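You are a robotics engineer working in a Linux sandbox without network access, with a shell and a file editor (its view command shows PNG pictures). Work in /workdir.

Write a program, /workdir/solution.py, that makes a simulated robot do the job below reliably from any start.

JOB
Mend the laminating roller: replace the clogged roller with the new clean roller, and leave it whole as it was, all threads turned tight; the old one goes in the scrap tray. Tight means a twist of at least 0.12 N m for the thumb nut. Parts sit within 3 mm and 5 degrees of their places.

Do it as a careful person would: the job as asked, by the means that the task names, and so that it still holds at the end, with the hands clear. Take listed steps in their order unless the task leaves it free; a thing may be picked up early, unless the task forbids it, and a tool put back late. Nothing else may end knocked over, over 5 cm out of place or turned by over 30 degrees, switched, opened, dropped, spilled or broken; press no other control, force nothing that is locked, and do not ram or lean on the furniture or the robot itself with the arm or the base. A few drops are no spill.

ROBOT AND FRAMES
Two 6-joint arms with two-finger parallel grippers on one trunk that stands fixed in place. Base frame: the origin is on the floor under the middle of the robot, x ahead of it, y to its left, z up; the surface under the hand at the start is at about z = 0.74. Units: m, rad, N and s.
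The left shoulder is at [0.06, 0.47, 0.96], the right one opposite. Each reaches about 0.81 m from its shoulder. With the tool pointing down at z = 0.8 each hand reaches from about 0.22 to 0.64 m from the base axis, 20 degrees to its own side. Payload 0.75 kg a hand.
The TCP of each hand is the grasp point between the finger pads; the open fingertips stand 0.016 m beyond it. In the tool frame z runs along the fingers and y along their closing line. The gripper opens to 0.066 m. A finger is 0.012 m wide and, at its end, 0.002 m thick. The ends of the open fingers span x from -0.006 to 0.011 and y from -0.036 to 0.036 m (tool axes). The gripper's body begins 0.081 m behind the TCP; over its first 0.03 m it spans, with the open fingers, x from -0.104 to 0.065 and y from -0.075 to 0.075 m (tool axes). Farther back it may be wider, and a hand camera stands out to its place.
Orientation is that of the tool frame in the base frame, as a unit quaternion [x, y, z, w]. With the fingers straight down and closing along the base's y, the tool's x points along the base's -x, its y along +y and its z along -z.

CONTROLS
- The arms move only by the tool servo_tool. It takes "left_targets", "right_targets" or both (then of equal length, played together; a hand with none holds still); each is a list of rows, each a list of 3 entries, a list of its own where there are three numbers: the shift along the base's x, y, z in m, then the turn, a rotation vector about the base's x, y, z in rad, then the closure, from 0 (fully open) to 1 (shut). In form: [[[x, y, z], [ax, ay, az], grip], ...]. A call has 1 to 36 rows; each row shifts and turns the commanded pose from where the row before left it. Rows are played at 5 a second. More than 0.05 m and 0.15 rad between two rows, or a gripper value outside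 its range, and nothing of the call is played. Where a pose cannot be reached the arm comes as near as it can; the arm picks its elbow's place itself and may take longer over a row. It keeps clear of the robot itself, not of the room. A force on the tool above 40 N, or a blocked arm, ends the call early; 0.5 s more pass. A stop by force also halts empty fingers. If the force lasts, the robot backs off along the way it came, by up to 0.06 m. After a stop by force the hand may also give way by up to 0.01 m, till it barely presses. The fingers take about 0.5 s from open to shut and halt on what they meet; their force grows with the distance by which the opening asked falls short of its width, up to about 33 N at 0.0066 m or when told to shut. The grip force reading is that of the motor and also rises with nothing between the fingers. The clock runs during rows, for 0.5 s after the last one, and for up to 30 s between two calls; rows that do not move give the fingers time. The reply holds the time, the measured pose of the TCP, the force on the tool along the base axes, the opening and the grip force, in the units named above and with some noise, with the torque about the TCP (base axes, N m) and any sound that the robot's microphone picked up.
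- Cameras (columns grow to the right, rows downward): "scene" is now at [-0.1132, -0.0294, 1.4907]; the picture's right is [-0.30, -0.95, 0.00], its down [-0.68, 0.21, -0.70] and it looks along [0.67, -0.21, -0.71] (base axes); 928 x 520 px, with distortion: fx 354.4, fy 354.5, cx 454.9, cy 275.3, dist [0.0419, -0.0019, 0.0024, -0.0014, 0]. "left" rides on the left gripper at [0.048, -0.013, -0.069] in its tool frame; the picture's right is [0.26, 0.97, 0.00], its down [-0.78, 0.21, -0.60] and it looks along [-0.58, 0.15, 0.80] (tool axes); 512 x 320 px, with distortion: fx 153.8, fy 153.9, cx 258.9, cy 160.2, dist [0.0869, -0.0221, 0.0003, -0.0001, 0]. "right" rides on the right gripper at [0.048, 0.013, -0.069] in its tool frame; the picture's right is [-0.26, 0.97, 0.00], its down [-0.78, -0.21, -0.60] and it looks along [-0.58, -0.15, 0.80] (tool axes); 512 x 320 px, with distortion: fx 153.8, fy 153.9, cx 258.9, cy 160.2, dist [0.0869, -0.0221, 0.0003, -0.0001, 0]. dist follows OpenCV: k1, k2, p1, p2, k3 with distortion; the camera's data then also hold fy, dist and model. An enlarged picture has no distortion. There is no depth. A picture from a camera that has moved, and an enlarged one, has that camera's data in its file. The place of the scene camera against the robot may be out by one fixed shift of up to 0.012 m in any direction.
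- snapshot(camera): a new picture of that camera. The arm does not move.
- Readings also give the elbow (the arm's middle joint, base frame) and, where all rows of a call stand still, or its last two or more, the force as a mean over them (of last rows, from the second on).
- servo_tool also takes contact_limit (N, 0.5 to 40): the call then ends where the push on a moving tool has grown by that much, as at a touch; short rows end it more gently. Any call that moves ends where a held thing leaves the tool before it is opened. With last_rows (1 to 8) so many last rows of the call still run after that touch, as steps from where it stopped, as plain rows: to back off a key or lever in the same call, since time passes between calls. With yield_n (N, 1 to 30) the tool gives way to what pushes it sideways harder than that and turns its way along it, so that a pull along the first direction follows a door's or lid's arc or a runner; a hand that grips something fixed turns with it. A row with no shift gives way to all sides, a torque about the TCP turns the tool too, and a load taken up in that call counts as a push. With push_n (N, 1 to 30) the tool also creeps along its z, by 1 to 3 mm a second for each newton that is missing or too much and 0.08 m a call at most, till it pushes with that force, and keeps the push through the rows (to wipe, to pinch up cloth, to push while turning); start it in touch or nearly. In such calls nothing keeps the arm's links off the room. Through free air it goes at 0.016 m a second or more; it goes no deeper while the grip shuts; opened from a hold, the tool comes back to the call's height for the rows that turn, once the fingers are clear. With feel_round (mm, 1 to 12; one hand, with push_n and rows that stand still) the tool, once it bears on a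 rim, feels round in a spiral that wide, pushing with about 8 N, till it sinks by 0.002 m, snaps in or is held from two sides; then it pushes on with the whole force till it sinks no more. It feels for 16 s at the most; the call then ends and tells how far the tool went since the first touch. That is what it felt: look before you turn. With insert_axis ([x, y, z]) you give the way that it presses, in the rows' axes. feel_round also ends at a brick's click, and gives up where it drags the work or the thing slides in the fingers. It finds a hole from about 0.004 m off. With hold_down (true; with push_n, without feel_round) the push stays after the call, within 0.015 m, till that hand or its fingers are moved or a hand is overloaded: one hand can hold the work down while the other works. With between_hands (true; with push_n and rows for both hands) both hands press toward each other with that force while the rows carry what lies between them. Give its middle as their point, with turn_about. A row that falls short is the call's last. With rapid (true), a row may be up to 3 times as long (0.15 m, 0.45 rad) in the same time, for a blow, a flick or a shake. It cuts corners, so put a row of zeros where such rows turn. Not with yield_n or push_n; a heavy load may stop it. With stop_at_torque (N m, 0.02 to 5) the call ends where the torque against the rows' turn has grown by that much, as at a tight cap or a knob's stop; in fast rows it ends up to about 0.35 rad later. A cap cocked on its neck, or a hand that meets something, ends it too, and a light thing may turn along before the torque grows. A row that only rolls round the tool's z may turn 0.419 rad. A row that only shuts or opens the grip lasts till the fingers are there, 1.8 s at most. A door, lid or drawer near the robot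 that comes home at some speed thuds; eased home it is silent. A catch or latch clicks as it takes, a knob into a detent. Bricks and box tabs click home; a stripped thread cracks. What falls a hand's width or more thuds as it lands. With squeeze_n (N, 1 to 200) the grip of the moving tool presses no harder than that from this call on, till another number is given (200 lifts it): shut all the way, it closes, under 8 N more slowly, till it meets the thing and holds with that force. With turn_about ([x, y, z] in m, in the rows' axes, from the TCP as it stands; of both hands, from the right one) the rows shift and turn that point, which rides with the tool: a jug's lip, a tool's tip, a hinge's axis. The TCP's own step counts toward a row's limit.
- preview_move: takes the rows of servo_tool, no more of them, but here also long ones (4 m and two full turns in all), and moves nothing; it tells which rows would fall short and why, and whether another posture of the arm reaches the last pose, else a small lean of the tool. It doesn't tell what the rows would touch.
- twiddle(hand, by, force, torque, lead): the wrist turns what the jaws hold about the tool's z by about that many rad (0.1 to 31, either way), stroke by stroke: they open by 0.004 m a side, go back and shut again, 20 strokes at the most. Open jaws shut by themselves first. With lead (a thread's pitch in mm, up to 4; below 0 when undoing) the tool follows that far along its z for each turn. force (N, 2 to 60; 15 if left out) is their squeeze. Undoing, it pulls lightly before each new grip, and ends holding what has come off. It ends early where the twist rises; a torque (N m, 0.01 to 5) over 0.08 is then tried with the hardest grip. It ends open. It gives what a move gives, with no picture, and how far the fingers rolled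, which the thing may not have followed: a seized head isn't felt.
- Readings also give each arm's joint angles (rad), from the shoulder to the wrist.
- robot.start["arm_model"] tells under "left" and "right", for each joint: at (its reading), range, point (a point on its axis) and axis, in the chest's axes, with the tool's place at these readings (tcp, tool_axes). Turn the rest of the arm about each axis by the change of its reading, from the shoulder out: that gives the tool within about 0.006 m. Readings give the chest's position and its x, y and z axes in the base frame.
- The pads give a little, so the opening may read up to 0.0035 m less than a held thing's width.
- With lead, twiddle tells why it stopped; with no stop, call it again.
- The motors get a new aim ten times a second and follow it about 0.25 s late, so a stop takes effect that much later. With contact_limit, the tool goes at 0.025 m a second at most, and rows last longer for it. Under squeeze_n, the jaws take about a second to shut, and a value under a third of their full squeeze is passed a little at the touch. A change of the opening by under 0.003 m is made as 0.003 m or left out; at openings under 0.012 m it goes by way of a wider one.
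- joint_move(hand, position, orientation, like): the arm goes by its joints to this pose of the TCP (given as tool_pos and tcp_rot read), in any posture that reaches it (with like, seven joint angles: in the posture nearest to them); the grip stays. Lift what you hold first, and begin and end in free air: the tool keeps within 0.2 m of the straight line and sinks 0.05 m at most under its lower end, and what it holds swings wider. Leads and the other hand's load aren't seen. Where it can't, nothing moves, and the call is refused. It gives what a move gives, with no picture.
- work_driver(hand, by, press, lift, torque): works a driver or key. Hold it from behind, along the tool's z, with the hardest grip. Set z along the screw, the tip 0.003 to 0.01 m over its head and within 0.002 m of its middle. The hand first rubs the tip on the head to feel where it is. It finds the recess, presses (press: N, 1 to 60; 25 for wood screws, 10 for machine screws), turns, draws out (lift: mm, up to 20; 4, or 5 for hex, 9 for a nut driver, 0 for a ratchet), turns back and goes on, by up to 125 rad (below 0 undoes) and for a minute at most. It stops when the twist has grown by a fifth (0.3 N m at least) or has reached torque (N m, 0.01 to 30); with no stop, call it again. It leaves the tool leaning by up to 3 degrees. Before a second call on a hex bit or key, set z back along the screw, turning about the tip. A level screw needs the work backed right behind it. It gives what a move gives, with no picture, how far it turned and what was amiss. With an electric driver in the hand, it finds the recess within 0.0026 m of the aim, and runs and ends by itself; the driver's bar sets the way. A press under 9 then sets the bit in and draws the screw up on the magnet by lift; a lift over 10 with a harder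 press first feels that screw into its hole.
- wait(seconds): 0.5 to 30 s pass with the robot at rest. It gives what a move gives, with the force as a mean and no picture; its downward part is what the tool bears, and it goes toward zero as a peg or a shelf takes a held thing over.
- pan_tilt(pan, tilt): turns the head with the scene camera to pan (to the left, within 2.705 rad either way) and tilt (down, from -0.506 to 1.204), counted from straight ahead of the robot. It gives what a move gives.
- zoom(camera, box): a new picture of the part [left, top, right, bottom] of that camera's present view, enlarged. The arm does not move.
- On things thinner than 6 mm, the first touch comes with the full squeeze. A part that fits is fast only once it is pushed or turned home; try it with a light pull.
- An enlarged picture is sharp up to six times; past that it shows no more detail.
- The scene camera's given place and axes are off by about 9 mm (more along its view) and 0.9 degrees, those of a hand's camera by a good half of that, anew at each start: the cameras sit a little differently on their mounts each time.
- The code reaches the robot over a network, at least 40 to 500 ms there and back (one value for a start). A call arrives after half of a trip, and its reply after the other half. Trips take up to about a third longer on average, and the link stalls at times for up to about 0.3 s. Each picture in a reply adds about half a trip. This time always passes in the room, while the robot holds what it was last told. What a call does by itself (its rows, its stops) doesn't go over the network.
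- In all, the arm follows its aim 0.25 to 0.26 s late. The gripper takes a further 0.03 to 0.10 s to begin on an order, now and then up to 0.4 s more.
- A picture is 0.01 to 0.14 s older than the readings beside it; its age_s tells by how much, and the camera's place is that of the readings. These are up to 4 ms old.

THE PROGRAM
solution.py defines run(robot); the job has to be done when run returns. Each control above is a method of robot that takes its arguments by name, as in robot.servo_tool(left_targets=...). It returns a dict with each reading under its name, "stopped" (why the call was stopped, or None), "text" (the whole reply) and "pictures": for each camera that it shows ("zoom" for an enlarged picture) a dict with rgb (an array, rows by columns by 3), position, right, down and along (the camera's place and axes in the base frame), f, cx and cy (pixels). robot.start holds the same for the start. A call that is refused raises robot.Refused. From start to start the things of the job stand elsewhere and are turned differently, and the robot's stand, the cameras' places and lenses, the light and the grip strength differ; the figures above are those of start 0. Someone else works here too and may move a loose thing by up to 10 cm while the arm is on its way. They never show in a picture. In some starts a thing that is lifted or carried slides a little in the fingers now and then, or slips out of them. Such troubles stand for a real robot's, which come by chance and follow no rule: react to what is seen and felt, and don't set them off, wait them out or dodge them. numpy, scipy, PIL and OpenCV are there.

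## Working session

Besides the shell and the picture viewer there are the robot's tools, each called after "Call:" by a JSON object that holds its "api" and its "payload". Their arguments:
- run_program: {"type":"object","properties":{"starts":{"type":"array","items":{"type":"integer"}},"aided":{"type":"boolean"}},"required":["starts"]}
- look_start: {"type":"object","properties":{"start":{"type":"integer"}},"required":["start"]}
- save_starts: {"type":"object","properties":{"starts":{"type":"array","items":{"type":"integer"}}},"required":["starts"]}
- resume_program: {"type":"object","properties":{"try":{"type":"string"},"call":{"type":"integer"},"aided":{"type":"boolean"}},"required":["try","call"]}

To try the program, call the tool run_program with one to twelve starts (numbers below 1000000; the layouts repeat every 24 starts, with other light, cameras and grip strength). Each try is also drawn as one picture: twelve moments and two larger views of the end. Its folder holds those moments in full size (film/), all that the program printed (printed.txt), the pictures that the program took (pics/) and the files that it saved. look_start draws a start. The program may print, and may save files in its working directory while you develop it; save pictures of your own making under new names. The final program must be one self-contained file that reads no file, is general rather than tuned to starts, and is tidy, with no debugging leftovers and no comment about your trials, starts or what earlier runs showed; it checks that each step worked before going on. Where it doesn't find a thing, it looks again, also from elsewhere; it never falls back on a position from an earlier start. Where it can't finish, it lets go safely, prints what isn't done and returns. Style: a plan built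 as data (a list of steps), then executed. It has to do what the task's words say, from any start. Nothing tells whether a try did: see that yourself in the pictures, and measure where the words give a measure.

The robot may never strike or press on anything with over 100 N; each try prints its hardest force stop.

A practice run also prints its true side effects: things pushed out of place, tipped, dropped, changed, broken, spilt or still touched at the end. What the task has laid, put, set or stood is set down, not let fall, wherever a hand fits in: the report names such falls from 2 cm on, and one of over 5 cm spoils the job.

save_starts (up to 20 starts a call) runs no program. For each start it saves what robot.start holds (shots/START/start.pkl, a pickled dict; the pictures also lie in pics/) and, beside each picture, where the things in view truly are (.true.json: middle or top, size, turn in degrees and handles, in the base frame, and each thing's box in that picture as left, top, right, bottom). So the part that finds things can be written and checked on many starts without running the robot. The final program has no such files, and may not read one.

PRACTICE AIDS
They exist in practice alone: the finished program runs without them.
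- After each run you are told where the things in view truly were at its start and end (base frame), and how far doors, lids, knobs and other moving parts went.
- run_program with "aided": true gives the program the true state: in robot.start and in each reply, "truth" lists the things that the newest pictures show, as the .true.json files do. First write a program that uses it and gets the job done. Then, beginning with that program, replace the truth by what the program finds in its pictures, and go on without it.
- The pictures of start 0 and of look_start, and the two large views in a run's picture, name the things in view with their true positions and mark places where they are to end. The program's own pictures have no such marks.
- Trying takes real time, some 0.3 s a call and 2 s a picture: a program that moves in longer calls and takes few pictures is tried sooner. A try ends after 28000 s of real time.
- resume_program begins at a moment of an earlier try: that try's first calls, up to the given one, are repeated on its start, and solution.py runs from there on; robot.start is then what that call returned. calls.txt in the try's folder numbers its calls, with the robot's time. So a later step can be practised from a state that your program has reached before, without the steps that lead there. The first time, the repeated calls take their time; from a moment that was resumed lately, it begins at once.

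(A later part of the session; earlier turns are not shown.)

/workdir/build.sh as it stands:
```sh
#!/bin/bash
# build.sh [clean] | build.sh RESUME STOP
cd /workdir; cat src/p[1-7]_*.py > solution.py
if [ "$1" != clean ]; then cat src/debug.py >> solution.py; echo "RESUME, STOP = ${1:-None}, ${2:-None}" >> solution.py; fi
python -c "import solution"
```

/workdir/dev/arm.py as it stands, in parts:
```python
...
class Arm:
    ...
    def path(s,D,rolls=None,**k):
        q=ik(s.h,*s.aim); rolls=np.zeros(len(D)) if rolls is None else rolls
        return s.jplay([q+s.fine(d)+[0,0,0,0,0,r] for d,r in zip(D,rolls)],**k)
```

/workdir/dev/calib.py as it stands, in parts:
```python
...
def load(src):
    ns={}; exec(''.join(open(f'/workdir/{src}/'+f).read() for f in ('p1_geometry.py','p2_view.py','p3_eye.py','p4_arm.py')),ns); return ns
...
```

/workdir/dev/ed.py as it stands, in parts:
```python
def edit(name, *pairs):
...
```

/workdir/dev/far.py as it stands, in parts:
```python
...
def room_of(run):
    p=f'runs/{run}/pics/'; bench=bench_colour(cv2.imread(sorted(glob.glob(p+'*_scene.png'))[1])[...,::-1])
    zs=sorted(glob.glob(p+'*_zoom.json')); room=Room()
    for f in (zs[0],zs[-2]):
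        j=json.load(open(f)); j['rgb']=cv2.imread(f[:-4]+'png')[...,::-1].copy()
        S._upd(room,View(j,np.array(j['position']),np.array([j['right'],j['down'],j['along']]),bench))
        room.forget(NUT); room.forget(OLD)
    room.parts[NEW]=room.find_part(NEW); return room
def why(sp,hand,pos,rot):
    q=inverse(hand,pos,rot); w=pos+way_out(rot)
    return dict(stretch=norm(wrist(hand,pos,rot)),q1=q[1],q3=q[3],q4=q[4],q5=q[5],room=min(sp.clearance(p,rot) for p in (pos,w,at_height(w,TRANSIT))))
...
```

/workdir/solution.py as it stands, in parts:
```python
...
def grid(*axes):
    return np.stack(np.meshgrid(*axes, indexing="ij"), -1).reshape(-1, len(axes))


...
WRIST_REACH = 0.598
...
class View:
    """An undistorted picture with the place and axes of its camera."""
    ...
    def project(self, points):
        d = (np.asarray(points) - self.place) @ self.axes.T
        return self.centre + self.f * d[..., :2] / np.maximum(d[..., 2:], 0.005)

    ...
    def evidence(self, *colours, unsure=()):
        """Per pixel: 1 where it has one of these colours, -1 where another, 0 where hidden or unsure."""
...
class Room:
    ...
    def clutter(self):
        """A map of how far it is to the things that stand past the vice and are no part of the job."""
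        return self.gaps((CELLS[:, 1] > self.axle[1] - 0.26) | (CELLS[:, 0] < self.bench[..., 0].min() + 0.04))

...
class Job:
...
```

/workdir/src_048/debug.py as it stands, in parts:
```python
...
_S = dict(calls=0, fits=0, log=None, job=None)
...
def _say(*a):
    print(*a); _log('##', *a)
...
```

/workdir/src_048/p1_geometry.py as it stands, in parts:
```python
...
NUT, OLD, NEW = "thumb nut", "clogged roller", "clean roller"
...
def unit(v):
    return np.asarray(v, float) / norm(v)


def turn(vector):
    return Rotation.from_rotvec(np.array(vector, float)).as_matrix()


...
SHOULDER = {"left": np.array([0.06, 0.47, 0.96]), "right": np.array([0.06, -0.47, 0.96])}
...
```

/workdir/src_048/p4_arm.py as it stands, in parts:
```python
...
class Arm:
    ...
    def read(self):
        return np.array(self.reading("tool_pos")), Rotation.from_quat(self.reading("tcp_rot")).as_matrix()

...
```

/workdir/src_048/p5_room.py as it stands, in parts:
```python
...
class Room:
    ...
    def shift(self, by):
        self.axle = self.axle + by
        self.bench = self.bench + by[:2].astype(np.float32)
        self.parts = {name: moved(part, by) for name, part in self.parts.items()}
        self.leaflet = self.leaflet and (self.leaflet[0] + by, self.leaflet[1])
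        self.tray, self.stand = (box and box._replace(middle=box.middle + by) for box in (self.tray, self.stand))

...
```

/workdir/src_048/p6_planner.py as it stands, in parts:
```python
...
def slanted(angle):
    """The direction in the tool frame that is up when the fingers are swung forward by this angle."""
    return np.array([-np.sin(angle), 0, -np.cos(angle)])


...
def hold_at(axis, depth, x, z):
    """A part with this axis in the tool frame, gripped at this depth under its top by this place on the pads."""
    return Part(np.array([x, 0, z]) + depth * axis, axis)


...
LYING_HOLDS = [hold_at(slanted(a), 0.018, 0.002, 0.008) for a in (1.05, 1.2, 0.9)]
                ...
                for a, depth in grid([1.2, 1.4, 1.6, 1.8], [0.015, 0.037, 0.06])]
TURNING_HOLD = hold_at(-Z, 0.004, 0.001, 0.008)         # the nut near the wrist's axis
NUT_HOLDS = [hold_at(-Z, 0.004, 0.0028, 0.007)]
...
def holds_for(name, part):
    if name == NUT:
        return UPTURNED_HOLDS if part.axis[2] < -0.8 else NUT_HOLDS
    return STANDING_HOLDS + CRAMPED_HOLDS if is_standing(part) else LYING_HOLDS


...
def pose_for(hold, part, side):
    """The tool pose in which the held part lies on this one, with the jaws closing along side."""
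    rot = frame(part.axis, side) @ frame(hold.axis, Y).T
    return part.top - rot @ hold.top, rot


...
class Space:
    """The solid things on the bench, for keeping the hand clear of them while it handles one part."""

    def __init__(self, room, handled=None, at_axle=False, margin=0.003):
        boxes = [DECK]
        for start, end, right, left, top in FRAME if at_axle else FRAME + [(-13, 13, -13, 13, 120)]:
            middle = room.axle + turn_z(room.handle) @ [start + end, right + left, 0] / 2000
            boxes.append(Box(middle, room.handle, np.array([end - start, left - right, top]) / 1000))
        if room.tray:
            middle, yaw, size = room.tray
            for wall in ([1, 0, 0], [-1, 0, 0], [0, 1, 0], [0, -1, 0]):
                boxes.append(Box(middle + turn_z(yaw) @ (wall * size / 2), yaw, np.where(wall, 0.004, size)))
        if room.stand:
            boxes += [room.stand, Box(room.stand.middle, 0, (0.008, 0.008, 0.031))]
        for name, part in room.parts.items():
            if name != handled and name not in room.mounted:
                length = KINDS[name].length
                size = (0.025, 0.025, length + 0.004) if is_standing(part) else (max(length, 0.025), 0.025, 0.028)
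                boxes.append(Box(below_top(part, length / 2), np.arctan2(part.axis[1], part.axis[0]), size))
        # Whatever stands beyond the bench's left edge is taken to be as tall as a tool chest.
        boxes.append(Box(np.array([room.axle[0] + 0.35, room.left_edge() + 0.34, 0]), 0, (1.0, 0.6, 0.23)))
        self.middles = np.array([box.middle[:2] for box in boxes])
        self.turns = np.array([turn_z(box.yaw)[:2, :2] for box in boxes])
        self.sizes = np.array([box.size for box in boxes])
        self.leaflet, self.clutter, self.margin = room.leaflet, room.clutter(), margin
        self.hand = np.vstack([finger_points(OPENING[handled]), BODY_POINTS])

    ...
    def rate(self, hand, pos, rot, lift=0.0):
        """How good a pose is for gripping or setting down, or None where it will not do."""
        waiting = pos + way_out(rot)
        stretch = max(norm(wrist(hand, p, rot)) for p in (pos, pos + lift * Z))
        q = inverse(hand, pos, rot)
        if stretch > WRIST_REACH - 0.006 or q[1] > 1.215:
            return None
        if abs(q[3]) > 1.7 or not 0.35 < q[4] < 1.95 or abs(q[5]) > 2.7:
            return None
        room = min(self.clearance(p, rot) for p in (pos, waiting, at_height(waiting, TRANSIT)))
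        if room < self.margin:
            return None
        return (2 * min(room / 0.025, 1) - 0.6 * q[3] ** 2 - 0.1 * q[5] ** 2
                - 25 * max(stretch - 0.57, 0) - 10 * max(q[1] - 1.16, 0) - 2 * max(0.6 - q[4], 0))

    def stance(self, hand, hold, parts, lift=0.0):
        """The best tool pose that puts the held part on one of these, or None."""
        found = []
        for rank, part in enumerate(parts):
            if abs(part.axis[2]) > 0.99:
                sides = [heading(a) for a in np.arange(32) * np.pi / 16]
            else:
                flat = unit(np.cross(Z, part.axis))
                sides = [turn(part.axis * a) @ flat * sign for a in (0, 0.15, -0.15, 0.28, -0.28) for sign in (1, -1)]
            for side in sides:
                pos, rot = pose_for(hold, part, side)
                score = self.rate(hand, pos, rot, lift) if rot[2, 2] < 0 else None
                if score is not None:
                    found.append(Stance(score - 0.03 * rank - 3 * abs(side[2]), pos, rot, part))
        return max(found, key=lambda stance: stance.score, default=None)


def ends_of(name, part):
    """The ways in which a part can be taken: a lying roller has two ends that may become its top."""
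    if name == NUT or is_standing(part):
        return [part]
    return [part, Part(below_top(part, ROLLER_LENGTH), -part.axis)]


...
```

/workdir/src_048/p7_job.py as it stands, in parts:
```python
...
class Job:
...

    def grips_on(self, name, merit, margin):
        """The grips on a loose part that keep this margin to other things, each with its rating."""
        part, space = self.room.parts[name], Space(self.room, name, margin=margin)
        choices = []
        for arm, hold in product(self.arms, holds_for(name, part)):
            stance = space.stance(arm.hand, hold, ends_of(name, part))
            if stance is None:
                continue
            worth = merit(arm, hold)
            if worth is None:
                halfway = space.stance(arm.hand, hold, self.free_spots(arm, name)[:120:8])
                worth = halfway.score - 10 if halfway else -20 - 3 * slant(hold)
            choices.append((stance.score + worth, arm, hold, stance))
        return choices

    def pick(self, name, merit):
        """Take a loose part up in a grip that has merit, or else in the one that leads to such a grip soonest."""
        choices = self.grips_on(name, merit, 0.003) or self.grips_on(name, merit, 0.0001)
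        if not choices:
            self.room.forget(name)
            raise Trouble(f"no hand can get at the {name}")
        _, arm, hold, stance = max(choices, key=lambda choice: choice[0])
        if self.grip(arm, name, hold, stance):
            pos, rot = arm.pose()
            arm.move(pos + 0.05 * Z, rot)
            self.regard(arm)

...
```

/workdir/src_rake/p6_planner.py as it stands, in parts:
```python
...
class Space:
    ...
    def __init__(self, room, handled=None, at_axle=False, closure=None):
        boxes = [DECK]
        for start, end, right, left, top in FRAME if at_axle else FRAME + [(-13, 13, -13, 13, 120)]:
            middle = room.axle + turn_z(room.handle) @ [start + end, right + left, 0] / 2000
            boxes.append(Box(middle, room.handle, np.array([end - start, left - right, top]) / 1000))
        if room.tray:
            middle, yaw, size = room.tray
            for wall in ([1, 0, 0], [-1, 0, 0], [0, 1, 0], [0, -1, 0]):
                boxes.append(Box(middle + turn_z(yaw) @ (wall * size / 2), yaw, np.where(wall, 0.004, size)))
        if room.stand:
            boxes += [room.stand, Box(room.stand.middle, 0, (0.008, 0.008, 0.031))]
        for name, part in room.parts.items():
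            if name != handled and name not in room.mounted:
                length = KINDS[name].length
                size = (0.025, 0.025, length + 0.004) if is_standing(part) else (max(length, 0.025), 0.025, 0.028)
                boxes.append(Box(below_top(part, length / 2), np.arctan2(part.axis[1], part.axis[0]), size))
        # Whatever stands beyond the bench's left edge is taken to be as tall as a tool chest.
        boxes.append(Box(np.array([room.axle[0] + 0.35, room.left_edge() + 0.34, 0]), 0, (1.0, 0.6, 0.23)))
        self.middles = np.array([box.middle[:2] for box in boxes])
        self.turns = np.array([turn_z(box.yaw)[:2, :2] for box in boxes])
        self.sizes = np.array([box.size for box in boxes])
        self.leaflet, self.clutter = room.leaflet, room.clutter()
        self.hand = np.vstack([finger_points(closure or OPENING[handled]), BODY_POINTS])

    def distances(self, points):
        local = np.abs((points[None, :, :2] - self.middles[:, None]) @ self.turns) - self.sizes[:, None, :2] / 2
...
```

```bash
cd /workdir && cat > dev/far2.py <<'EOF'
import sys,json,glob,types; sys.path.insert(0,'/workdir')
src=''.join(open(f).read() for f in sorted(glob.glob('/workdir/src/p[1-7]_*.py')))+open('/workdir/src/debug.py').read()
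S=types.ModuleType('solution'); sys.modules['solution']=S; exec(compile(src,'solution','exec'),S.__dict__)
exec(open('dev/far.py').read().split("if __name__")[0])
room=room_of('048_start203'); room.shift(np.array([.425,-.03,0])-room.axle); part=room.parts[NEW]; print(room.axle,part)
sp=Space(room,NEW); sp.margin=.0001
for hand in SHOULDER:
  for z,rolls in ((.011,(0,.15,-.15,.28,-.28)),(.0135,(.4,-.4))):
    best=[]
    for a,depth,e,r,s in product((1.2,1.4,1.6,1.8,2.0,2.2),(.015,.037,.06),ends_of(NEW,part),rolls,(1,-1)):
        pos,rot=pose_for(hold_at(slanted(a),depth,.002,z),e,turn(e.axis*r)@unit(np.cross(Z,e.axis))*s)
        d=why(sp,hand,pos,rot)
        if rot[2,2]<0 and d['room']>0: best.append((d,a,depth,r,sp.rate(hand,pos,rot)))
    for d,*k in sorted(best,key=lambda b:b[0]['stretch'])[:4]: print(hand,z,k,{k:round(float(v),3) for k,v in d.items()})
EOF
python dev/far2.py; grep -n "" runs/048_start203/calls.txt | sed -n '165,215p' | cut -c1-70 | awk '{printf "%s | ", $0} END {print ""}'
```

```text
[ 0.425 -0.03   0.   ] Part(top=array([ 0.543, -0.028,  0.752]), axis=array([-0.62 ,  0.784,  0.   ]))
left 0.011 [2.2, 0.06, 0, np.float64(-0.7004621159298767)] {'stretch': 0.588, 'q1': 1.193, 'q3': -0.117, 'q4': 0.64, 'q5': 0.19, 'room': 0.001}
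left 0.011 [2.2, 0.06, -0.15, None] {'stretch': 0.592, 'q1': 1.222, 'q3': -0.338, 'q4': 0.703, 'q5': 0.306, 'room': 0.007}
left 0.011 [2.2, 0.037, 0.15, None] {'stretch': 0.608, 'q1': 1.42, 'q3': 0.104, 'q4': 0.854, 'q5': 0.079, 'room': 0.001}
left 0.011 [2.2, 0.037, 0, None] {'stretch': 0.611, 'q1': 1.417, 'q3': -0.088, 'q4': 0.871, 'q5': 0.149, 'room': 0.009}
left 0.0135 [1.4, 0.015, -0.4, None] {'stretch': 0.667, 'q1': 1.379, 'q3': 0.406, 'q4': 1.372, 'q5': 3.109, 'room': 0.003}
left 0.0135 [1.4, 0.015, 0.4, None] {'stretch': 0.684, 'q1': 1.379, 'q3': -0.427, 'q4': 1.456, 'q5': -2.92, 'room': 0.003}
left 0.0135 [1.4, 0.037, -0.4, None] {'stretch': 0.689, 'q1': 1.379, 'q3': 0.405, 'q4': 1.373, 'q5': 3.11, 'room': 0.003}
left 0.0135 [1.6, 0.06, 0.4, None] {'stretch': 0.701, 'q1': 1.374, 'q3': 0.401, 'q4': 1.519, 'q5': -0.03, 'room': 0.004}
right 0.011 [1.6, 0.037, -0.28, None] {'stretch': 0.594, 'q1': 1.188, 'q3': 0.03, 'q4': 1.084, 'q5': -1.575, 'room': 0.007}
right 0.011 [1.6, 0.015, 0.28, None] {'stretch': 0.594, 'q1': 1.189, 'q3': -0.029, 'q4': 1.084, 'q5': 1.57, 'room': 0.007}
right 0.011 [1.6, 0.037, 0.28, None] {'stretch': 0.594, 'q1': 1.189, 'q3': -0.04, 'q4': 1.086, 'q5': 1.611, 'room': 0.007}
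right 0.011 [1.6, 0.06, -0.28, None] {'stretch': 0.595, 'q1': 1.19, 'q3': 0.042, 'q4': 1.087, 'q5': -1.618, 'room': 0.007}
right 0.0135 [1.6, 0.037, -0.4, np.float64(0.08359315870097239)] {'stretch': 0.57, 'q1': 1.049, 'q3': 0.035, 'q4': 0.8, 'q5': -1.585, 'room': 0.004}
right 0.0135 [1.6, 0.015, 0.4, np.float64(0.08546142912357624)] {'stretch': 0.57, 'q1': 1.049, 'q3': -0.033, 'q4': 0.8, 'q5': 1.58, 'room': 0.004}
right 0.0135 [1.6, 0.037, 0.4, np.float64(0.06830854702946049)] {'stretch': 0.57, 'q1': 1.05, 'q3': -0.053, 'q4': 0.802, 'q5': 1.63, 'room': 0.004}
right 0.0135 [1.6, 0.06, -0.4, np.float64(0.06554151968745886)] {'stretch': 0.57, 'q1': 1.05, 'q3': 0.057, 'q4': 0.802, 'q5': -1.638, 'room': 0.004}
165:165 292.4 s servo_tool | 166:166 296.7 s servo_tool | 167:167 298.9 s servo_tool | 168:168 299.1 s zoom | 169:169 302.6 s servo_tool | 170:170 302.8 s zoom | 171:171 305.3 s servo_tool | 172:172 305.4 s zoom | 173:173 307.4 s servo_tool | 174:174 308.9 s servo_tool | 175:175 310.4 s servo_tool | 176:176 312.1 s servo_tool | 177:177 314.1 s servo_tool | 178:178 314.3 s zoom | 179:179 316.4 s servo_tool | 180:180 318.3 s servo_tool | 181:181 320.7 s servo_tool | 182:182 327.4 s servo_tool | 183:183 329.1 s servo_tool | 184:184 330.0 s joint_move | 185:185 330.2 s zoom | 186:186 330.8 s zoom | 187:187 332.0 s zoom | 188:188 332.4 s zoom | 189:189 333.6 s zoom | 190:190 334.0 s zoom | 191:191 335.2 s zoom | 192:192 335.6 s zoom | 193:193 336.7 s zoom | 194:194 337.1 s zoom | 195:195 338.2 s zoom | 196:196 338.6 s zoom | 197:197 339.9 s zoom | 198:198 340.3 s zoom | 199:199 341.5 s zoom | 200:200 341.9 s zoom | 201:201 342.9 s zoom | 202:202 343.5 s zoom | 203:203 344.6 s zoom | 204:204 345.0 s zoom | 205:205 346.3 s zoom | 206:206 346.6 s zoom | 207:207 347.8 s zoom |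 208:208 348.2 s zoom | 209:209 349.4 s zoom | 210:210 349.8 s zoom | 211:211 350.9 s zoom | 212:212 351.3 s zoom | 213:213 352.4 s zoom | 214:214 352.8 s zoom | 
```

```bash
cd /workdir && python - <<'EOF'
exec(open('dev/ed.py').read())
edit('p6_planner.py',
("""TURNING_HOLD = hold_at(-Z""",
"""AWKWARD_HOLDS = [hold_at(slanted(a), 0.06, 0.002, 0.011) for a in (2.0, 2.2)]     # for a lying roller, failing those
AWKWARD_HOLDS += [hold_at(slanted(a), depth, 0.003, 0.0135) for a, depth in grid([1.4, 1.6, 1.8], [0.015, 0.037, 0.06])]
TURNING_HOLD = hold_at(-Z"""),
('''    """The solid things on the bench, for keeping the hand clear of them while it handles one part."""

    def __init__(self, room, handled=None, at_axle=False, margin=0.003):''',
'''    """The solid things on the bench, for keeping the hand clear of them while it handles one part.

    As a last resort the hand may all but touch them, stretch to the full and lean farther sideways.
    """

    def __init__(self, room, handled=None, at_axle=False, last_resort=False):'''),
("""        self.leaflet, self.clutter, self.margin = room.leaflet, room.clutter(), margin
""","""        self.leaflet, self.clutter = room.leaflet, room.clutter()
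        self.margin = 0.0001 if last_resort else 0.003
        self.rolls = [0, 0.15, -0.15, 0.28, -0.28] + [0.4, -0.4] * last_resort
"""),
("stretch > WRIST_REACH - 0.006 or","stretch > WRIST_REACH - 2 * self.margin or"),
("for a in (0, 0.15, -0.15, 0.28, -0.28) for sign","for a in self.rolls for sign"))
edit('p7_job.py',
('''    def grips_on(self, name, merit, margin):
        """The grips on a loose part that keep this margin to other things, each with its rating."""
        part, space = self.room.parts[name], Space(self.room, name, margin=margin)
        choices = []
        for arm, hold in product(self.arms, holds_for(name, part)):''',
'''    def grips_on(self, name, merit, holds, last_resort=False):
        """The ways of taking a loose part in one of these holds, each with its rating."""
        part, space = self.room.parts[name], Space(self.room, name, last_resort=last_resort)
        choices = []
        for arm, hold in product(self.arms, holds):'''),
("""        choices = self.grips_on(name, merit, 0.003) or self.grips_on(name, merit, 0.0001)
""","""        holds = holds_for(name, self.room.parts[name])
        choices = self.grips_on(name, merit, holds) or self.grips_on(name, merit, holds, last_resort=True)
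        if not choices and holds is LYING_HOLDS:
            choices = self.grips_on(name, merit, AWKWARD_HOLDS, last_resort=True)
"""))
EOF
awk 'length>120' src/p*.py; diff -r src src_048 | head -70; ./build.sh None 5; tail -1 solution.py
```

```text
diff -r src/p6_planner.py src_048/p6_planner.py
49,50d48
< AWKWARD_HOLDS = [hold_at(slanted(a), 0.06, 0.002, 0.011) for a in (2.0, 2.2)]     # for a lying roller, failing those
< AWKWARD_HOLDS += [hold_at(slanted(a), depth, 0.003, 0.0135) for a, depth in grid([1.4, 1.6, 1.8], [0.015, 0.037, 0.06])]
90c88
<     """The solid things on the bench, for keeping the hand clear of them while it handles one part.
---
>     """The solid things on the bench, for keeping the hand clear of them while it handles one part."""
92,95c90
<     As a last resort the hand may all but touch them, stretch to the full and lean farther sideways.
<     """
< 
<     def __init__(self, room, handled=None, at_axle=False, last_resort=False):
---
>     def __init__(self, room, handled=None, at_axle=False, margin=0.003):
116,118c111
<         self.leaflet, self.clutter = room.leaflet, room.clutter()
<         self.margin = 0.0001 if last_resort else 0.003
<         self.rolls = [0, 0.15, -0.15, 0.28, -0.28] + [0.4, -0.4] * last_resort
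---
>         self.leaflet, self.clutter, self.margin = room.leaflet, room.clutter(), margin
143c136
<         if stretch > WRIST_REACH - 2 * self.margin or q[1] > 1.215:
---
>         if stretch > WRIST_REACH - 0.006 or q[1] > 1.215:
161c154
<                 sides = [turn(part.axis * a) @ flat * sign for a in self.rolls for sign in (1, -1)]
---
>                 sides = [turn(part.axis * a) @ flat * sign for a in (0, 0.15, -0.15, 0.28, -0.28) for sign in (1, -1)]
diff -r src/p7_job.py src_048/p7_job.py
281,283c281,283
<     def grips_on(self, name, merit, holds, last_resort=False):
<         """The ways of taking a loose part in one of these holds, each with its rating."""
<         part, space = self.room.parts[name], Space(self.room, name, last_resort=last_resort)
---
>     def grips_on(self, name, merit, margin):
>         """The grips on a loose part that keep this margin to other things, each with its rating."""
>         part, space = self.room.parts[name], Space(self.room, name, margin=margin)
285c285
<         for arm, hold in product(self.arms, holds):
---
>         for arm, hold in product(self.arms, holds_for(name, part)):
298,301c298
<         holds = holds_for(name, self.room.parts[name])
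<         choices = self.grips_on(name, merit, holds) or self.grips_on(name, merit, holds, last_resort=True)
<         if not choices and holds is LYING_HOLDS:
<             choices = self.grips_on(name, merit, AWKWARD_HOLDS, last_resort=True)
---
>         choices = self.grips_on(name, merit, 0.003) or self.grips_on(name, merit, 0.0001)
RESUME, STOP = None, 5
```

Call:
{"api": "run_program", "payload": {"starts": [203]}}

```text
start 203: the program ran to its end; ended at 309 s after 177 calls; force stops 0; side effects: none; picture: runs/049_start203/film.png
truly, at the start (base frame, m): clean roller middle [0.575, -0.006, 0.777], turned -114.0 degrees; thumb nut middle [0.425, -0.03, 0.853], turned -90.0 degrees; clogged roller middle [0.425, -0.03, 0.807], turned -90.0 degrees; scrap top [0.35, 0.09, 0.744], turned -90.0 degrees; scrap tray middle [0.35, 0.09, 0.756], turned -90.0 degrees; roller stand middle [0.515, 0.09, 0.755], turned -90.0 degrees
truly, at the end (base frame, m): clean roller middle [0.575, -0.006, 0.777], turned -114.0 degrees; thumb nut middle [0.571, -0.307, 0.747], turned -31.0 degrees; clogged roller middle [0.355, 0.1, 0.781], turned -157.0 degrees; scrap top [0.35, 0.09, 0.744], turned -90.0 degrees; scrap tray middle [0.35, 0.09, 0.756], turned -90.0 degrees; roller stand middle [0.515, 0.09, 0.755], turned -90.0 degrees; rag middle [0.569, 0.599, 0.963], its own corners [[0.404, 0.768, 0.964], [0.401, 0.445, 0.963], [0.724, 0.436, 0.964], [0.727, 0.76, 0.963]], 100% lying open; top tool chest drawer middle [0.469, 0.65, 0.872], slid to 0.0 (shut 0.0, open 0.375); second tool chest drawer middle [0.469, 0.65, 0.779], slid to 0.0 (shut 0.0, open 0.375); roller leaflet middle [0.723, -0.033, 0.873], turned -90.0 degrees
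truly, parts that move: top tool chest drawer slides from 0 (shut) to 375 (open) mm: 0 at the start, 0 to 0 on the way, 0 at the end; second tool chest drawer slides from 0 (shut) to 375 (open) mm: 0 at the start, 0 to 0 on the way, 0 at the end
```

```bash
cd /workdir && ls runs/049_start203/step5.pkl && ./build.sh "('049_start203',5,'clean roller')" None && tail -1 solution.py
```

```text
runs/049_start203/step5.pkl
RESUME, STOP = ('049_start203',5,'clean roller'), None
```

Call:
{"api": "resume_program", "payload": {"try": "048_start203", "call": 184}}

```text
start 203: the program ran to its end; ended at 870 s after 368 calls; force stops 0; side effects: none; picture: runs/050_start203/film.png
truly, at the start (base frame, m): clean roller middle [0.575, -0.006, 0.777], turned -114.0 degrees; thumb nut middle [0.425, -0.03, 0.853], turned -90.0 degrees; clogged roller middle [0.425, -0.03, 0.807], turned -90.0 degrees; scrap top [0.35, 0.09, 0.744], turned -90.0 degrees; scrap tray middle [0.35, 0.09, 0.756], turned -90.0 degrees; roller stand middle [0.515, 0.09, 0.755], turned -90.0 degrees
truly, at the end (base frame, m): clean roller middle [0.425, -0.03, 0.807], turned 131.0 degrees; thumb nut middle [0.425, -0.03, 0.853], turned 125.0 degrees; clogged roller middle [0.357, 0.097, 0.781], turned -157.0 degrees; scrap top [0.351, 0.091, 0.744], turned -90.0 degrees; rag middle [0.569, 0.599, 0.963], its own corners [[0.404, 0.768, 0.964], [0.401, 0.445, 0.963], [0.724, 0.436, 0.964], [0.727, 0.76, 0.963]], 100% lying open; top tool chest drawer middle [0.469, 0.65, 0.872], slid to 0.0 (shut 0.0, open 0.375); silicone cup middle [0.305, -0.49, 0.77], turned -90.0 degrees; vacuum gauge middle [0.303, -0.635, 0.776], turned -90.0 degrees; gasket middle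 [0.465, -0.455, 0.749], turned -90.0 degrees; second tool chest drawer middle [0.469, 0.65, 0.779], slid to 0.0 (shut 0.0, open 0.375); vacuum pot middle [0.46, -0.66, 0.782], turned -90.0 degrees; fittings board middle [0.303, -0.72, 0.749], turned -90.0 degrees
truly, parts that move: top tool chest drawer slides from 0 (shut) to 375 (open) mm: 0 at the start, 0 to 0 on the way, 0 at the end; second tool chest drawer slides from 0 (shut) to 375 (open) mm: 0 at the start, 0 to 0 on the way, 0 at the end
TROUBLE in put_clean_roller_on call 192 : the clean roller slipped out of the fingers
  fed clean roller hops 1 foot-tip [-1.1  0.5 -5.8]
  fed thumb nut hops 1 foot-tip [ 0.5  0.1 -6.3]
DONE calls 545 sim 870 real 1001
```

```bash
cd /workdir && sed -n 1,95p runs/050_start203/log.txt | cut -c1-210
```

```text
178 331 l run/park [ 330.   470.3 1115.5] F [0.0, 0.2, 0.8] Mz -0.02 w 0.0479  
179 332 r run/park [ 329.3 -470.9 1116.6] F [-1.4, -0.5, -0.5] Mz 0.06 w 0.0479  
#### step 5 slide the clean roller on the axle call 179
  look 1 axle [424.  -31.7] tray [354.5  91.5] stand [517.1  90.6] {'thumb': [366.0, -314.0, 747.0], 'clogg': [359.0, 99.0, 778.0], 'clean': [566.0, -59.0, 752.0]}
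> grip
181 335 r grip/jaws [ 329.4 -470.8 1116.5] F [0.0, -0.2, 0.0] Mz 0.05 w 0.0479  
182 342 r travel/move [582.1 -92.9 911.8] F [6.8, 3.9, 0.7] Mz 0.0 w 0.0479  
183 344 r travel/move [585.2 -95.8 833.2] F [7.4, 4.3, -0.9] Mz -0.03 w 0.0479  
> sight
  fit 1 ('steel',) off [ 13.9 -11.2   3.5] top [ -3.8 -20.9  76. ] axis [-54.6   0.  -17.2] foot [ 67.7 -20.9  98.6] agree 0.82
  < sight [580.2 -87.9 754.8] lean [-2.8  0.8  0. ]
185 352 r grip/move [569.7 -81.8 792.1] F [1.4, 1.6, -1.1] Mz -0.02 w 0.0479  
> sight
  fit 2 ('steel',) off [-4.8  0.7  3. ] top [-17.5  -5.1  39.6] axis [-57.2  -1.1  -3. ] foot [57.4 -3.8 43.4] agree 0.71
  < sight [584.3 -90.6 752. ] lean [-2.8  0.8  0. ]
187 356 r grip/move [577.1 -86.3 768.3] F [5.1, 2.7, -0.7] Mz 0.0 w 0.0479  
> sight
  fit 3 ('steel',) off [ 2.   1.4 -4. ] top [-8.3 -0.2 11.1] axis [-56.5  -0.6  -9.5] foot [65.7  0.6 23.5] agree 0.70
  < sight [583.6 -89.5 756.5] lean [-2.8  0.8  0. ]
189 359 r grip/settle [572.1 -80.3 766.7] F [5.1, 4.1, -2.1] Mz -0.02 w 0.0479  
190 361 r grip/settle [573.7 -81.5 766.9] F [-1.1, -0.8, -0.7] Mz 0.04 w 0.0479  
191 362 r grip/jaws [574.2 -81.5 767. ] F [5.5, 3.4, 0.2] Mz -0.04 w 0.0231  
  < grip right clean roller tilt 1.40 axis [ 35.5 -44.9  -0. ] ok score -1.86 q [33.  64.9 40.6 15.7 58.5 79.6] offset [ 7.9 -4.   4.2]
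192 364 r pick/move [572.8 -82.9 813.8] F [0.6, 0.0, -2.9] Mz 0.04 w 0.0 stopped in row 7 (right hand): the held thing left the tool; the commanded pose is now the measured one 
## TROUBLE in put_clean_roller_on call 192 : the clean roller slipped out of the fingers
193 366 r let_go/jaws [572.6 -82.3 814.4] F [1.9, 2.0, 0.1] Mz -0.03 w 0.0473  
194 368 r let_go/move [574.2 -89.4 890.6] F [7.6, 3.9, -0.1] Mz -0.02 w 0.0473  
195 370 r travel/move [575.6 -88.5 933.5] F [0.7, 0.5, 0.6] Mz -0.1 w 0.0473  
196 377 r travel/move [ 324.7 -464.5 1128.3] F [-3.2, -0.5, -1.9] Mz -0.01 w 0.0473  
197 378 r travel/move [ 332.3 -469.6 1117.7] F [1.7, -0.1, -0.1] Mz 0.06 w 0.0473  
198 380 r park/park [ 330.5 -470.6 1117.6] F [-0.3, -1.4, 0.4] Mz 0.06 w 0.0473  
  look 2 axle [424.  -31.7] tray [351.6  91.6] stand [517.1  90.1] {'thumb': [368.0, -315.0, 747.0], 'clogg': [359.0, 99.0, 778.0], 'clean': [583.0, -48.0, 752.0]}
> grip
201 383 r grip/jaws [ 330.2 -470.6 1117.3] F [-1.1, -1.3, -0.3] Mz 0.09 w 0.0473  
202 389 r travel/move [588.2 -93.9 912.6] F [6.6, 3.5, 0.7] Mz 0.0 w 0.0473  
203 392 r travel/move [595.9 -95.  833.3] F [4.1, 1.7, -0.9] Mz 0.0 w 0.0473  
> sight
  fit 4 ('steel',) off [  8.9 -11.7   3.7] top [-14.7 -24.3  76.5] axis [-53.   -2.8 -21.5] foot [ 54.8 -20.6 104.6] agree 0.88
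  < sight [589.5 -82.4 753. ] lean [-2.8  0.8  0. ]
205 398 r grip/move [580.2 -80.4 792.3] F [-1.5, -0.9, -0.5] Mz -0.05 w 0.0473  
> sight
  fit 5 ('steel',) off [-1.6  0.9 -4.7] top [-20.5  -1.9  30.9] axis [-53.6  -0.9 -20.4] foot [49.6 -0.7 57.6] agree 0.72
  < sight [590.3 -85.5 756.9] lean [-2.8  0.8  0. ]
207 403 r grip/move [586.7 -81.4 769.3] F [2.8, 2.1, -1.0] Mz 0.05 w 0.0473  
> sight
  fit 6 ('steel',) off [-0.4 -0.5  0.3] top [-9.6 -1.7 10.1] axis [-53.6   0.5 -20.3] foot [60.5 -2.3 36.7] agree 0.78
  < sight [590.  -85.9 756.4] lean [-2.8  0.8  0. ]
209 407 r grip/settle [582.7 -74.7 769.4] F [-4.7, -2.2, 0.0] Mz 0.04 w 0.0473  
210 408 r grip/settle [585.6 -76.4 767.7] F [3.5, 2.4, 0.9] Mz 0.05 w 0.0473  
211 409 r grip/settle [585.  -77.  767.4] F [7.1, 3.2, 2.4] Mz 0.08 w 0.0469  
212 411 r grip/settle [583.4 -78.5 769.5] F [-7.5, -3.3, 1.8] Mz 0.04 w 0.0473  
213 412 r grip/settle [585.8 -77.9 767.7] F [-4.6, -2.5, 0.9] Mz 0.04 w 0.0473  
214 414 r grip/settle [586.2 -77.7 767.6] F [2.5, 0.6, 1.0] Mz 0.08 w 0.0473  
215 415 r grip/settle [585.7 -77.6 767.6] F [-3.4, -2.7, 1.0] Mz 0.06 w 0.0473  
216 416 r grip/settle [586.5 -77.  767.6] F [-3.7, -1.9, 2.9] Mz 0.04 w 0.0469  
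217 418 r grip/settle [586.7 -77.1 767.5] F [3.2, 1.7, 5.0] Mz 0.13 w 0.0469  
218 419 r grip/settle [586.4 -77.1 767.5] F [4.7, 2.0, 4.1] Mz 0.08 w 0.0465  
219 420 r grip/settle [585.8 -78.1 767.2] F [1.7, 2.0, 3.0] Mz -0.01 w 0.0465  
220 422 r grip/jaws [584.7 -79.3 765.5] F [1.7, 1.8, 4.4] Mz -0.03 w 0.0231  
  < grip right clean roller tilt 1.20 axis [ 19.6 -53.8  -0. ] ok score -1.92 q [30.7 64.2 44.6 25.4 52.  89.9] offset [ 7.9 -4.   4.1]
221 424 r pick/move [580.5 -84.1 794.5] F [7.6, 4.7, -2.4] Mz 0.04 w 0.0231  
  fit 7 ('steel',) off [ 1.8 -0.1 -0.4] top [-10.2  -0.1   5.2] axis [-53.2  -0.7 -21.2] foot [59.5  0.8 32.9] agree 0.96
223 428 r travel/move [579.5 -84.6 929.8] F [9.0, 5.8, -0.3] Mz -0.08 w 0.0231  
224 433 r travel/move [289.3 -53.8 936.2] F [-2.1, -5.9, -1.4] Mz 0.01 w 0.0231  
225 436 r travel/move [294.7 -56.4 862.4] F [1.0, 4.4, -1.9] Mz -0.01 w 0.0231  
  look 3 axle [424.  -31.7] tray [351.6  91.6] stand [517.1  91.3] {'thumb?': [368.0, -315.0, 747.0], 'clogg?': [359.0, 99.0, 778.0]}
  fit 8 ('steel',) off [-0.4 -0.4  1.2] top [-10.6  -0.5   6.4] axis [-53.7  -1.1 -19.9] foot [59.7  0.9 32.5] agree 0.95
228 440 r travel/move [293.7 -56.2 928.2] F [0.8, 3.4, -1.2] Mz -0.04 w 0.0231  
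229 443 r travel/move [341.2 -47.7 927.8] F [0.9, 5.1, -1.4] Mz -0.07 w 0.0231  
230 445 r travel/move [337.8 -43.8 861.9] F [0.8, 5.1, -1.7] Mz -0.02 w 0.0231  
  look 4 axle [424.  -31.7] tray [351.6  91.6] stand [517.1  91.3] {'thumb?': [368.0, -315.0, 747.0], 'clogg?': [359.0, 99.0, 778.0]}
  fit 9 ('steel',) off [ 0.1 -0.1 -0.2] top [-10.5  -0.5   6.2] axis [-53.6  -0.9 -20.2] foot [59.6  0.6 32.7] agree 0.95
233 449 r travel/move [340.6 -49.2 859.4] F [2.1, 4.9, -2.7] Mz -0.06 w 0.0231  
234 451 r place/move [371.1 -68.1 834. ] F [1.3, 2.6, -2.1] Mz 0.09 w 0.0231  
> lower
235 453 r lower/move [367.1 -67.6 823.7] F [-0.5, -1.8, -1.3] Mz 0.01 w 0.0231  
236 455 r lower/move [367.3 -67.2 820.1] F [-0.2, 0.6, -2.0] Mz 0.06 w 0.0231  
237 456 r lower/move [367.3 -68.1 817.2] F [-0.9, -2.5, -0.3] Mz 0.0 w 0.0231  
238 458 r lower/move [366.9 -68.9 813. ] F [-0.4, -1.9, -1.6] Mz -0.01 w 0.0231  
239 460 r lower/move [367.1 -67.9 812.4] F [0.1, 0.5, -0.6] Mz 0.05 w 0.0231  
240 462 r lower/move [367.1 -68.6 808.5] F [-1.3, -4.2, -0.3] Mz 0.0 w 0.0231  
241 463 r lower/move [366.9 -69.7 804.7] F [-1.2, -3.4, -0.3] Mz 0.03 w 0.0231  
242 465 r lower/move [367.5 -68.8 802.4] F [-0.7, -2.3, -0.5] Mz 0.06 w 0.0231  
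243 467 r lower/move [367.6 -67.8 803. ] F [-1.9, -5.1, 0.4] Mz 0.05 w 0.0231  
244 468 r lower/move [367.7 -67.5 802.3] F [-1.4, -1.8, 3.0] Mz -0.06 w 0.0231  
245 470 r lower/move [368.2 -67.3 802.4] F [-0.2, -1.4, -0.2] Mz -0.05 w 0.0231  
  < lower above -9.2
246 472 r let_go/jaws [368.4 -66.9 802.3] F [-0.2, -1.2, 0.3] Mz -0.03 w 0.0473  
247 474 r let_go/move [334.3 -46.  849.8] F [0.7, 4.4, -1.0] Mz 0.01 w 0.0473  
  look 5 axle [424.  -31.7] tray [351.6  91.6] stand [517.1  91.4] {'thumb?': [368.0, -315.0, 747.0], 'clogg?': [359.0, 99.0, 778.0], 'clean?': [370.0, -70.0, 778.0]}
> grip
249 481 r grip/jaws [334.4 -46.5 849.6] F [0.8, 3.8, -0.8] Mz 0.05 w 0.0473  
250 484 r travel/move [334.  -46.2 931. ] F [0.8, 5.2, -1.5] Mz -0.04 w 0.0473  
251 487 r travel/move [358.7 -71.9 933.8] F [1.0, 1.6, -0.8] Mz 0.01 w 0.0473  
252 489 r travel/move [353.6 -70.2 860.8] F [-0.3, 0.8, -0.5] Mz 0.02 w 0.0473  
```

```bash
cd /workdir && ./build.sh "('049_start203',5,'clean roller')" 6 && cat >> solution.py <<'EOF'
_go = Job.grips_on
def _g(self, name, merit, holds, last_resort=False):
    if not _S.get('lifted') and holds is LYING_HOLDS: return []
    if not _S.get('lifted') and holds is AWKWARD_HOLDS: holds = holds[2:]
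    return _go(self, name, merit, holds, last_resort)
Job.grips_on = _g
_sd = Job.set_down_for_better_grip
def _s(self, *a): _S['lifted'] = True; return _sd(self, *a)
Job.set_down_for_better_grip = _s
def _stop(self, *a): _say('reached the feed'); raise SystemExit
Job.feed = _stop
EOF
python -c "import solution"
```

```text
(no output)
```

Call:
{"api": "resume_program", "payload": {"try": "048_start203", "call": 184}}

```text
start 203: the program ran to its end; ended at 411 s after 54 calls; force stops 0; side effects: none; picture: runs/051_start203/film.png
truly, at the start (base frame, m): clean roller middle [0.575, -0.006, 0.777], turned -114.0 degrees; thumb nut middle [0.425, -0.03, 0.853], turned -90.0 degrees; clogged roller middle [0.425, -0.03, 0.807], turned -90.0 degrees; scrap top [0.35, 0.09, 0.744], turned -90.0 degrees; scrap tray middle [0.35, 0.09, 0.756], turned -90.0 degrees; roller stand middle [0.515, 0.09, 0.755], turned -90.0 degrees
truly, at the end (base frame, m): clean roller middle [0.465, -0.08, 0.752], turned 108.0 degrees; thumb nut middle [0.369, -0.308, 0.747], turned -50.0 degrees; clogged roller middle [0.357, 0.097, 0.781], turned -157.0 degrees; scrap top [0.351, 0.091, 0.744], turned -90.0 degrees; rag middle [0.569, 0.599, 0.963], its own corners [[0.404, 0.768, 0.964], [0.401, 0.445, 0.963], [0.724, 0.436, 0.964], [0.727, 0.76, 0.963]], 100% lying open; top tool chest drawer middle [0.469, 0.65, 0.872], slid to 0.0 (shut 0.0, open 0.375); silicone cup middle [0.305, -0.49, 0.77], turned -90.0 degrees; vacuum gauge middle [0.303, -0.635, 0.776], turned -90.0 degrees; gasket middle [0.465, -0.455, 0.749], turned -90.0 degrees; second tool chest drawer middle [0.469, 0.65, 0.779], slid to 0.0 (shut 0.0, open 0.375); vacuum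 pot middle [0.46, -0.66, 0.782], turned -90.0 degrees; fittings board middle [0.303, -0.72, 0.749], turned -90.0 degrees
truly, parts that move: top tool chest drawer slides from 0 (shut) to 375 (open) mm: 0 at the start, 0 to 0 on the way, 0 at the end; second tool chest drawer slides from 0 (shut) to 375 (open) mm: 0 at the start, 0 to 0 on the way, 0 at the end
TROUBLE in put_clean_roller_on call 196 : the clean roller slipped out of the fingers
TROUBLE in put_clean_roller_on call 203 : no hand can get at the clean roller
TROUBLE in put_clean_roller_on call 205 : no hand can get at the clean roller
TROUBLE in put_clean_roller_on call 207 : no hand can get at the clean roller
TROUBLE in put_clean_roller_on call 209 : no hand can get at the clean roller
TROUBLE in put_clean_roller_on call 211 : no hand can get at the clean roller
TROUBLE in put_clean_roller_on call 213 : no hand can get at the clean roller
TROUBLE in put_clean_roller_on call 215 : no hand can get at the clean roller
TROUBLE in put_clean_roller_on call 217 : no hand can get at the clean roller
TROUBLE in put_clean_roller_on call 219 : no hand can get at the clean roller
TROUBLE in put_clean_roller_on call 221 : no hand can get at the clean roller
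TROUBLE in put_clean_roller_on call 223 : no hand can get at the clean roller
TROUBLE in put_clean_roller_on call 225 : no hand can get at the clean roller
TROUBLE in put_clean_roller_on call 227 : no hand can get at the clean roller
TROUBLE in put_clean_roller_on call 229 : no hand can get at the clean roller
NOT DONE slide the clean roller on the axle
```

```bash
cd /workdir && grep -E "^(##|  < grip|  look|  < lower|  < sight)|grip/(settle|jaws)|pick/" runs/051_start203/log.txt | cut -c1-190 | head -70
```

```text
#### step 5 slide the clean roller on the axle call 179
  look 1 axle [424.  -31.7] tray [352.6  91.3] stand [517.1  90.5] {'thumb': [366.0, -314.0, 747.0], 'clogg': [359.0, 99.0, 778.0], 'clean': [566.0, -59.0, 752.0]}
181 335 r grip/jaws [ 329.4 -470.8 1116.5] F [-0.1, -0.2, 0.0] Mz 0.05 w 0.0479  
  < sight [579.6 -87.7 751.3] lean [-2.8  0.8  0. ]
  < sight [583.  -89.4 755.6] lean [-2.8  0.8  0. ]
  < sight [583.5 -89.6 756.5] lean [-2.8  0.8  0. ]
189 358 r grip/settle [574.2 -83.9 772.6] F [-3.8, -1.9, -0.3] Mz 0.0 w 0.0479  
190 359 r grip/settle [575.6 -82.5 770.4] F [-0.1, -0.3, -0.3] Mz 0.03 w 0.0479  
191 360 r grip/settle [574.7 -83.2 770.1] F [-2.4, -2.4, 1.6] Mz 0.07 w 0.0479  
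192 362 r grip/jaws [574.7 -83.  770.1] F [-5.9, -4.5, 0.4] Mz 0.03 w 0.0231  
  < grip right clean roller tilt 1.40 axis [ 35.5 -44.9  -0. ] ok score -0.70 q [32.8 64.5 40.8 15.8 58.9 79.5] offset [ 7.9 -4.   4.2]
193 364 r pick/move [571.3 -84.4 812.2] F [2.2, 1.3, -1.9] Mz -0.01 w 0.0231  
## TROUBLE in put_clean_roller_on call 196 : the clean roller slipped out of the fingers
  look 2 axle [424.  -31.7] tray [351.6  91.2] stand [517.1  90.5] {'thumb': [366.0, -314.0, 747.0], 'clogg': [359.0, 99.0, 778.0], 'clean': [638.0, -171.0, 752.0]}
## TROUBLE in put_clean_roller_on call 203 : no hand can get at the clean roller
  look 3 axle [424.  -31.7] tray [354.5  91.5] stand [517.1  90.6] {'thumb': [366.0, -314.0, 747.0], 'clogg': [359.0, 99.0, 778.0], 'clean': [638.0, -172.0, 752.0]}
## TROUBLE in put_clean_roller_on call 205 : no hand can get at the clean roller
  look 4 axle [424.  -31.7] tray [351.6  91.6] stand [517.1  90.1] {'thumb': [368.0, -315.0, 747.0], 'clogg': [359.0, 99.0, 778.0], 'clean': [638.0, -171.0, 752.0]}
## TROUBLE in put_clean_roller_on call 207 : no hand can get at the clean roller
  look 5 axle [424.  -31.7] tray [352.6  91.3] stand [517.1  90.6] {'thumb': [366.0, -314.0, 747.0], 'clogg': [359.0, 99.0, 778.0], 'clean': [638.0, -171.0, 752.0]}
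## TROUBLE in put_clean_roller_on call 209 : no hand can get at the clean roller
  look 6 axle [424.  -31.7] tray [352.6  91.3] stand [517.1  90.5] {'thumb': [366.0, -314.0, 747.0], 'clogg': [359.0, 99.0, 778.0], 'clean': [638.0, -171.0, 752.0]}
## TROUBLE in put_clean_roller_on call 211 : no hand can get at the clean roller
  look 7 axle [424.  -31.7] tray [354.5  91.5] stand [517.1  90.5] {'thumb': [366.0, -314.0, 747.0], 'clogg': [359.0, 99.0, 778.0], 'clean': [638.0, -171.0, 752.0]}
## TROUBLE in put_clean_roller_on call 213 : no hand can get at the clean roller
  look 8 axle [424.  -31.7] tray [352.6  91.3] stand [517.1  90.5] {'thumb': [366.0, -314.0, 747.0], 'clogg': [359.0, 99.0, 778.0], 'clean': [638.0, -171.0, 752.0]}
## TROUBLE in put_clean_roller_on call 215 : no hand can get at the clean roller
  look 9 axle [424.  -31.7] tray [352.6  91.3] stand [517.1  90.6] {'thumb': [366.0, -314.0, 747.0], 'clogg': [359.0, 99.0, 778.0], 'clean': [638.0, -173.0, 752.0]}
## TROUBLE in put_clean_roller_on call 217 : no hand can get at the clean roller
  look 10 axle [424.  -31.7] tray [351.6  91.2] stand [517.1  90.6] {'thumb': [366.0, -314.0, 747.0], 'clogg': [359.0, 99.0, 778.0], 'clean': [638.0, -172.0, 752.0]}
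## TROUBLE in put_clean_roller_on call 219 : no hand can get at the clean roller
  look 11 axle [424.  -31.7] tray [352.6  91.3] stand [517.1  90.6] {'thumb': [366.0, -314.0, 747.0], 'clogg': [359.0, 99.0, 778.0], 'clean': [638.0, -171.0, 752.0]}
## TROUBLE in put_clean_roller_on call 221 : no hand can get at the clean roller
  look 12 axle [424.  -31.7] tray [352.6  91.3] stand [517.1  90.6] {'thumb': [366.0, -314.0, 747.0], 'clogg': [359.0, 99.0, 778.0], 'clean': [638.0, -171.0, 752.0]}
## TROUBLE in put_clean_roller_on call 223 : no hand can get at the clean roller
  look 13 axle [424.  -31.7] tray [352.6  91.3] stand [517.1  90.5] {'thumb': [366.0, -314.0, 747.0], 'clogg': [359.0, 99.0, 778.0], 'clean': [638.0, -172.0, 752.0]}
## TROUBLE in put_clean_roller_on call 225 : no hand can get at the clean roller
  look 14 axle [424.  -31.7] tray [354.5  91.5] stand [517.1  90.6] {'thumb': [366.0, -314.0, 747.0], 'clogg': [359.0, 99.0, 778.0], 'clean': [638.0, -171.0, 752.0]}
## TROUBLE in put_clean_roller_on call 227 : no hand can get at the clean roller
  look 15 axle [424.  -31.7] tray [354.5  91.5] stand [517.1  90.6] {'thumb': [366.0, -314.0, 747.0], 'clogg': [359.0, 99.0, 778.0], 'clean': [638.0, -171.0, 752.0]}
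## TROUBLE in put_clean_roller_on call 229 : no hand can get at the clean roller
## NOT DONE slide the clean roller on the axle
```

```bash
cd /workdir && sed -n '/^193 /,/look 2/p' runs/051_start203/log.txt | cut -c1-200; cat > dev/look1.py <<'EOF'
import sys,pickle,cv2,numpy as np; sys.path.insert(0,'/workdir')
import solution as S
from solution import *
d=pickle.load(open(sys.argv[1],'rb')); v=View(dict(rgb=d['rgb'],f=d['f'],cx=d['cx'],cy=d['cy']),d['place'],d['axes'],d['bench'])
im=d['rgb'][...,::-1].copy()
for p,c in zip(eval(sys.argv[2]),((0,0,255),(255,0,0))):
    cv2.circle(im,tuple(int(x) for x in v.project(np.array(p))),22,c,1)
ev=cv2.cvtColor(((v.evidence('steel')+1)*127).clip(0,255).astype(np.uint8),cv2.COLOR_GRAY2BGR)
cv2.imwrite('scratch/look1.png',np.vstack([im,ev]))
EOF
python dev/look1.py runs/051_start203/look02.pkl "[(.465,-.08,.752),(.638,-.171,.752)]" && echo ok
```

```text
193 364 r pick/move [571.3 -84.4 812.2] F [2.2, 1.3, -1.9] Mz -0.01 w 0.0231  
  fit 4 ('steel',) off [-0.7 -0.   4.2] top [-12.5  -0.   15.2] axis [-56.8   0.8  -7.8] foot [61.8 -1.1 25.3] agree 0.92
195 368 r travel/move [572.1 -84.  930.7] F [6.5, 4.3, 0.1] Mz 0.06 w 0.0231  
196 374 r travel/move [ 560.4 -132.2  934.5] F [2.7, 0.3, 0.1] Mz 0.02 w 0.0 stopped in row 24 (right hand): the held thing left the tool; the commanded pose is now the measured one ['heard: thud']
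## TROUBLE in put_clean_roller_on call 196 : the clean roller slipped out of the fingers
197 376 r let_go/jaws [ 560.4 -132.   935.3] F [-7.7, -3.0, -0.5] Mz 0.0 w 0.0473  
198 378 r let_go/move [ 572.7 -159.6 1013.8] F [2.6, 0.9, 0.1] Mz 0.01 w 0.0473  
199 384 r travel/move [ 329.2 -467.4 1133.8] F [-1.4, -0.7, -0.8] Mz 0.0 w 0.0473  
200 385 r travel/move [ 330.3 -469.9 1120.7] F [0.2, -0.7, 0.4] Mz -0.01 w 0.0473  
201 386 r park/park [ 329.9 -470.3 1117.6] F [-0.5, -0.8, 0.8] Mz 0.08 w 0.0473  
  look 2 axle [424.  -31.7] tray [351.6  91.2] stand [517.1  90.5] {'thumb': [366.0, -314.0, 747.0], 'clogg': [359.0, 99.0, 778.0], 'clean': [638.0, -171.0, 752.0]}
ok
```

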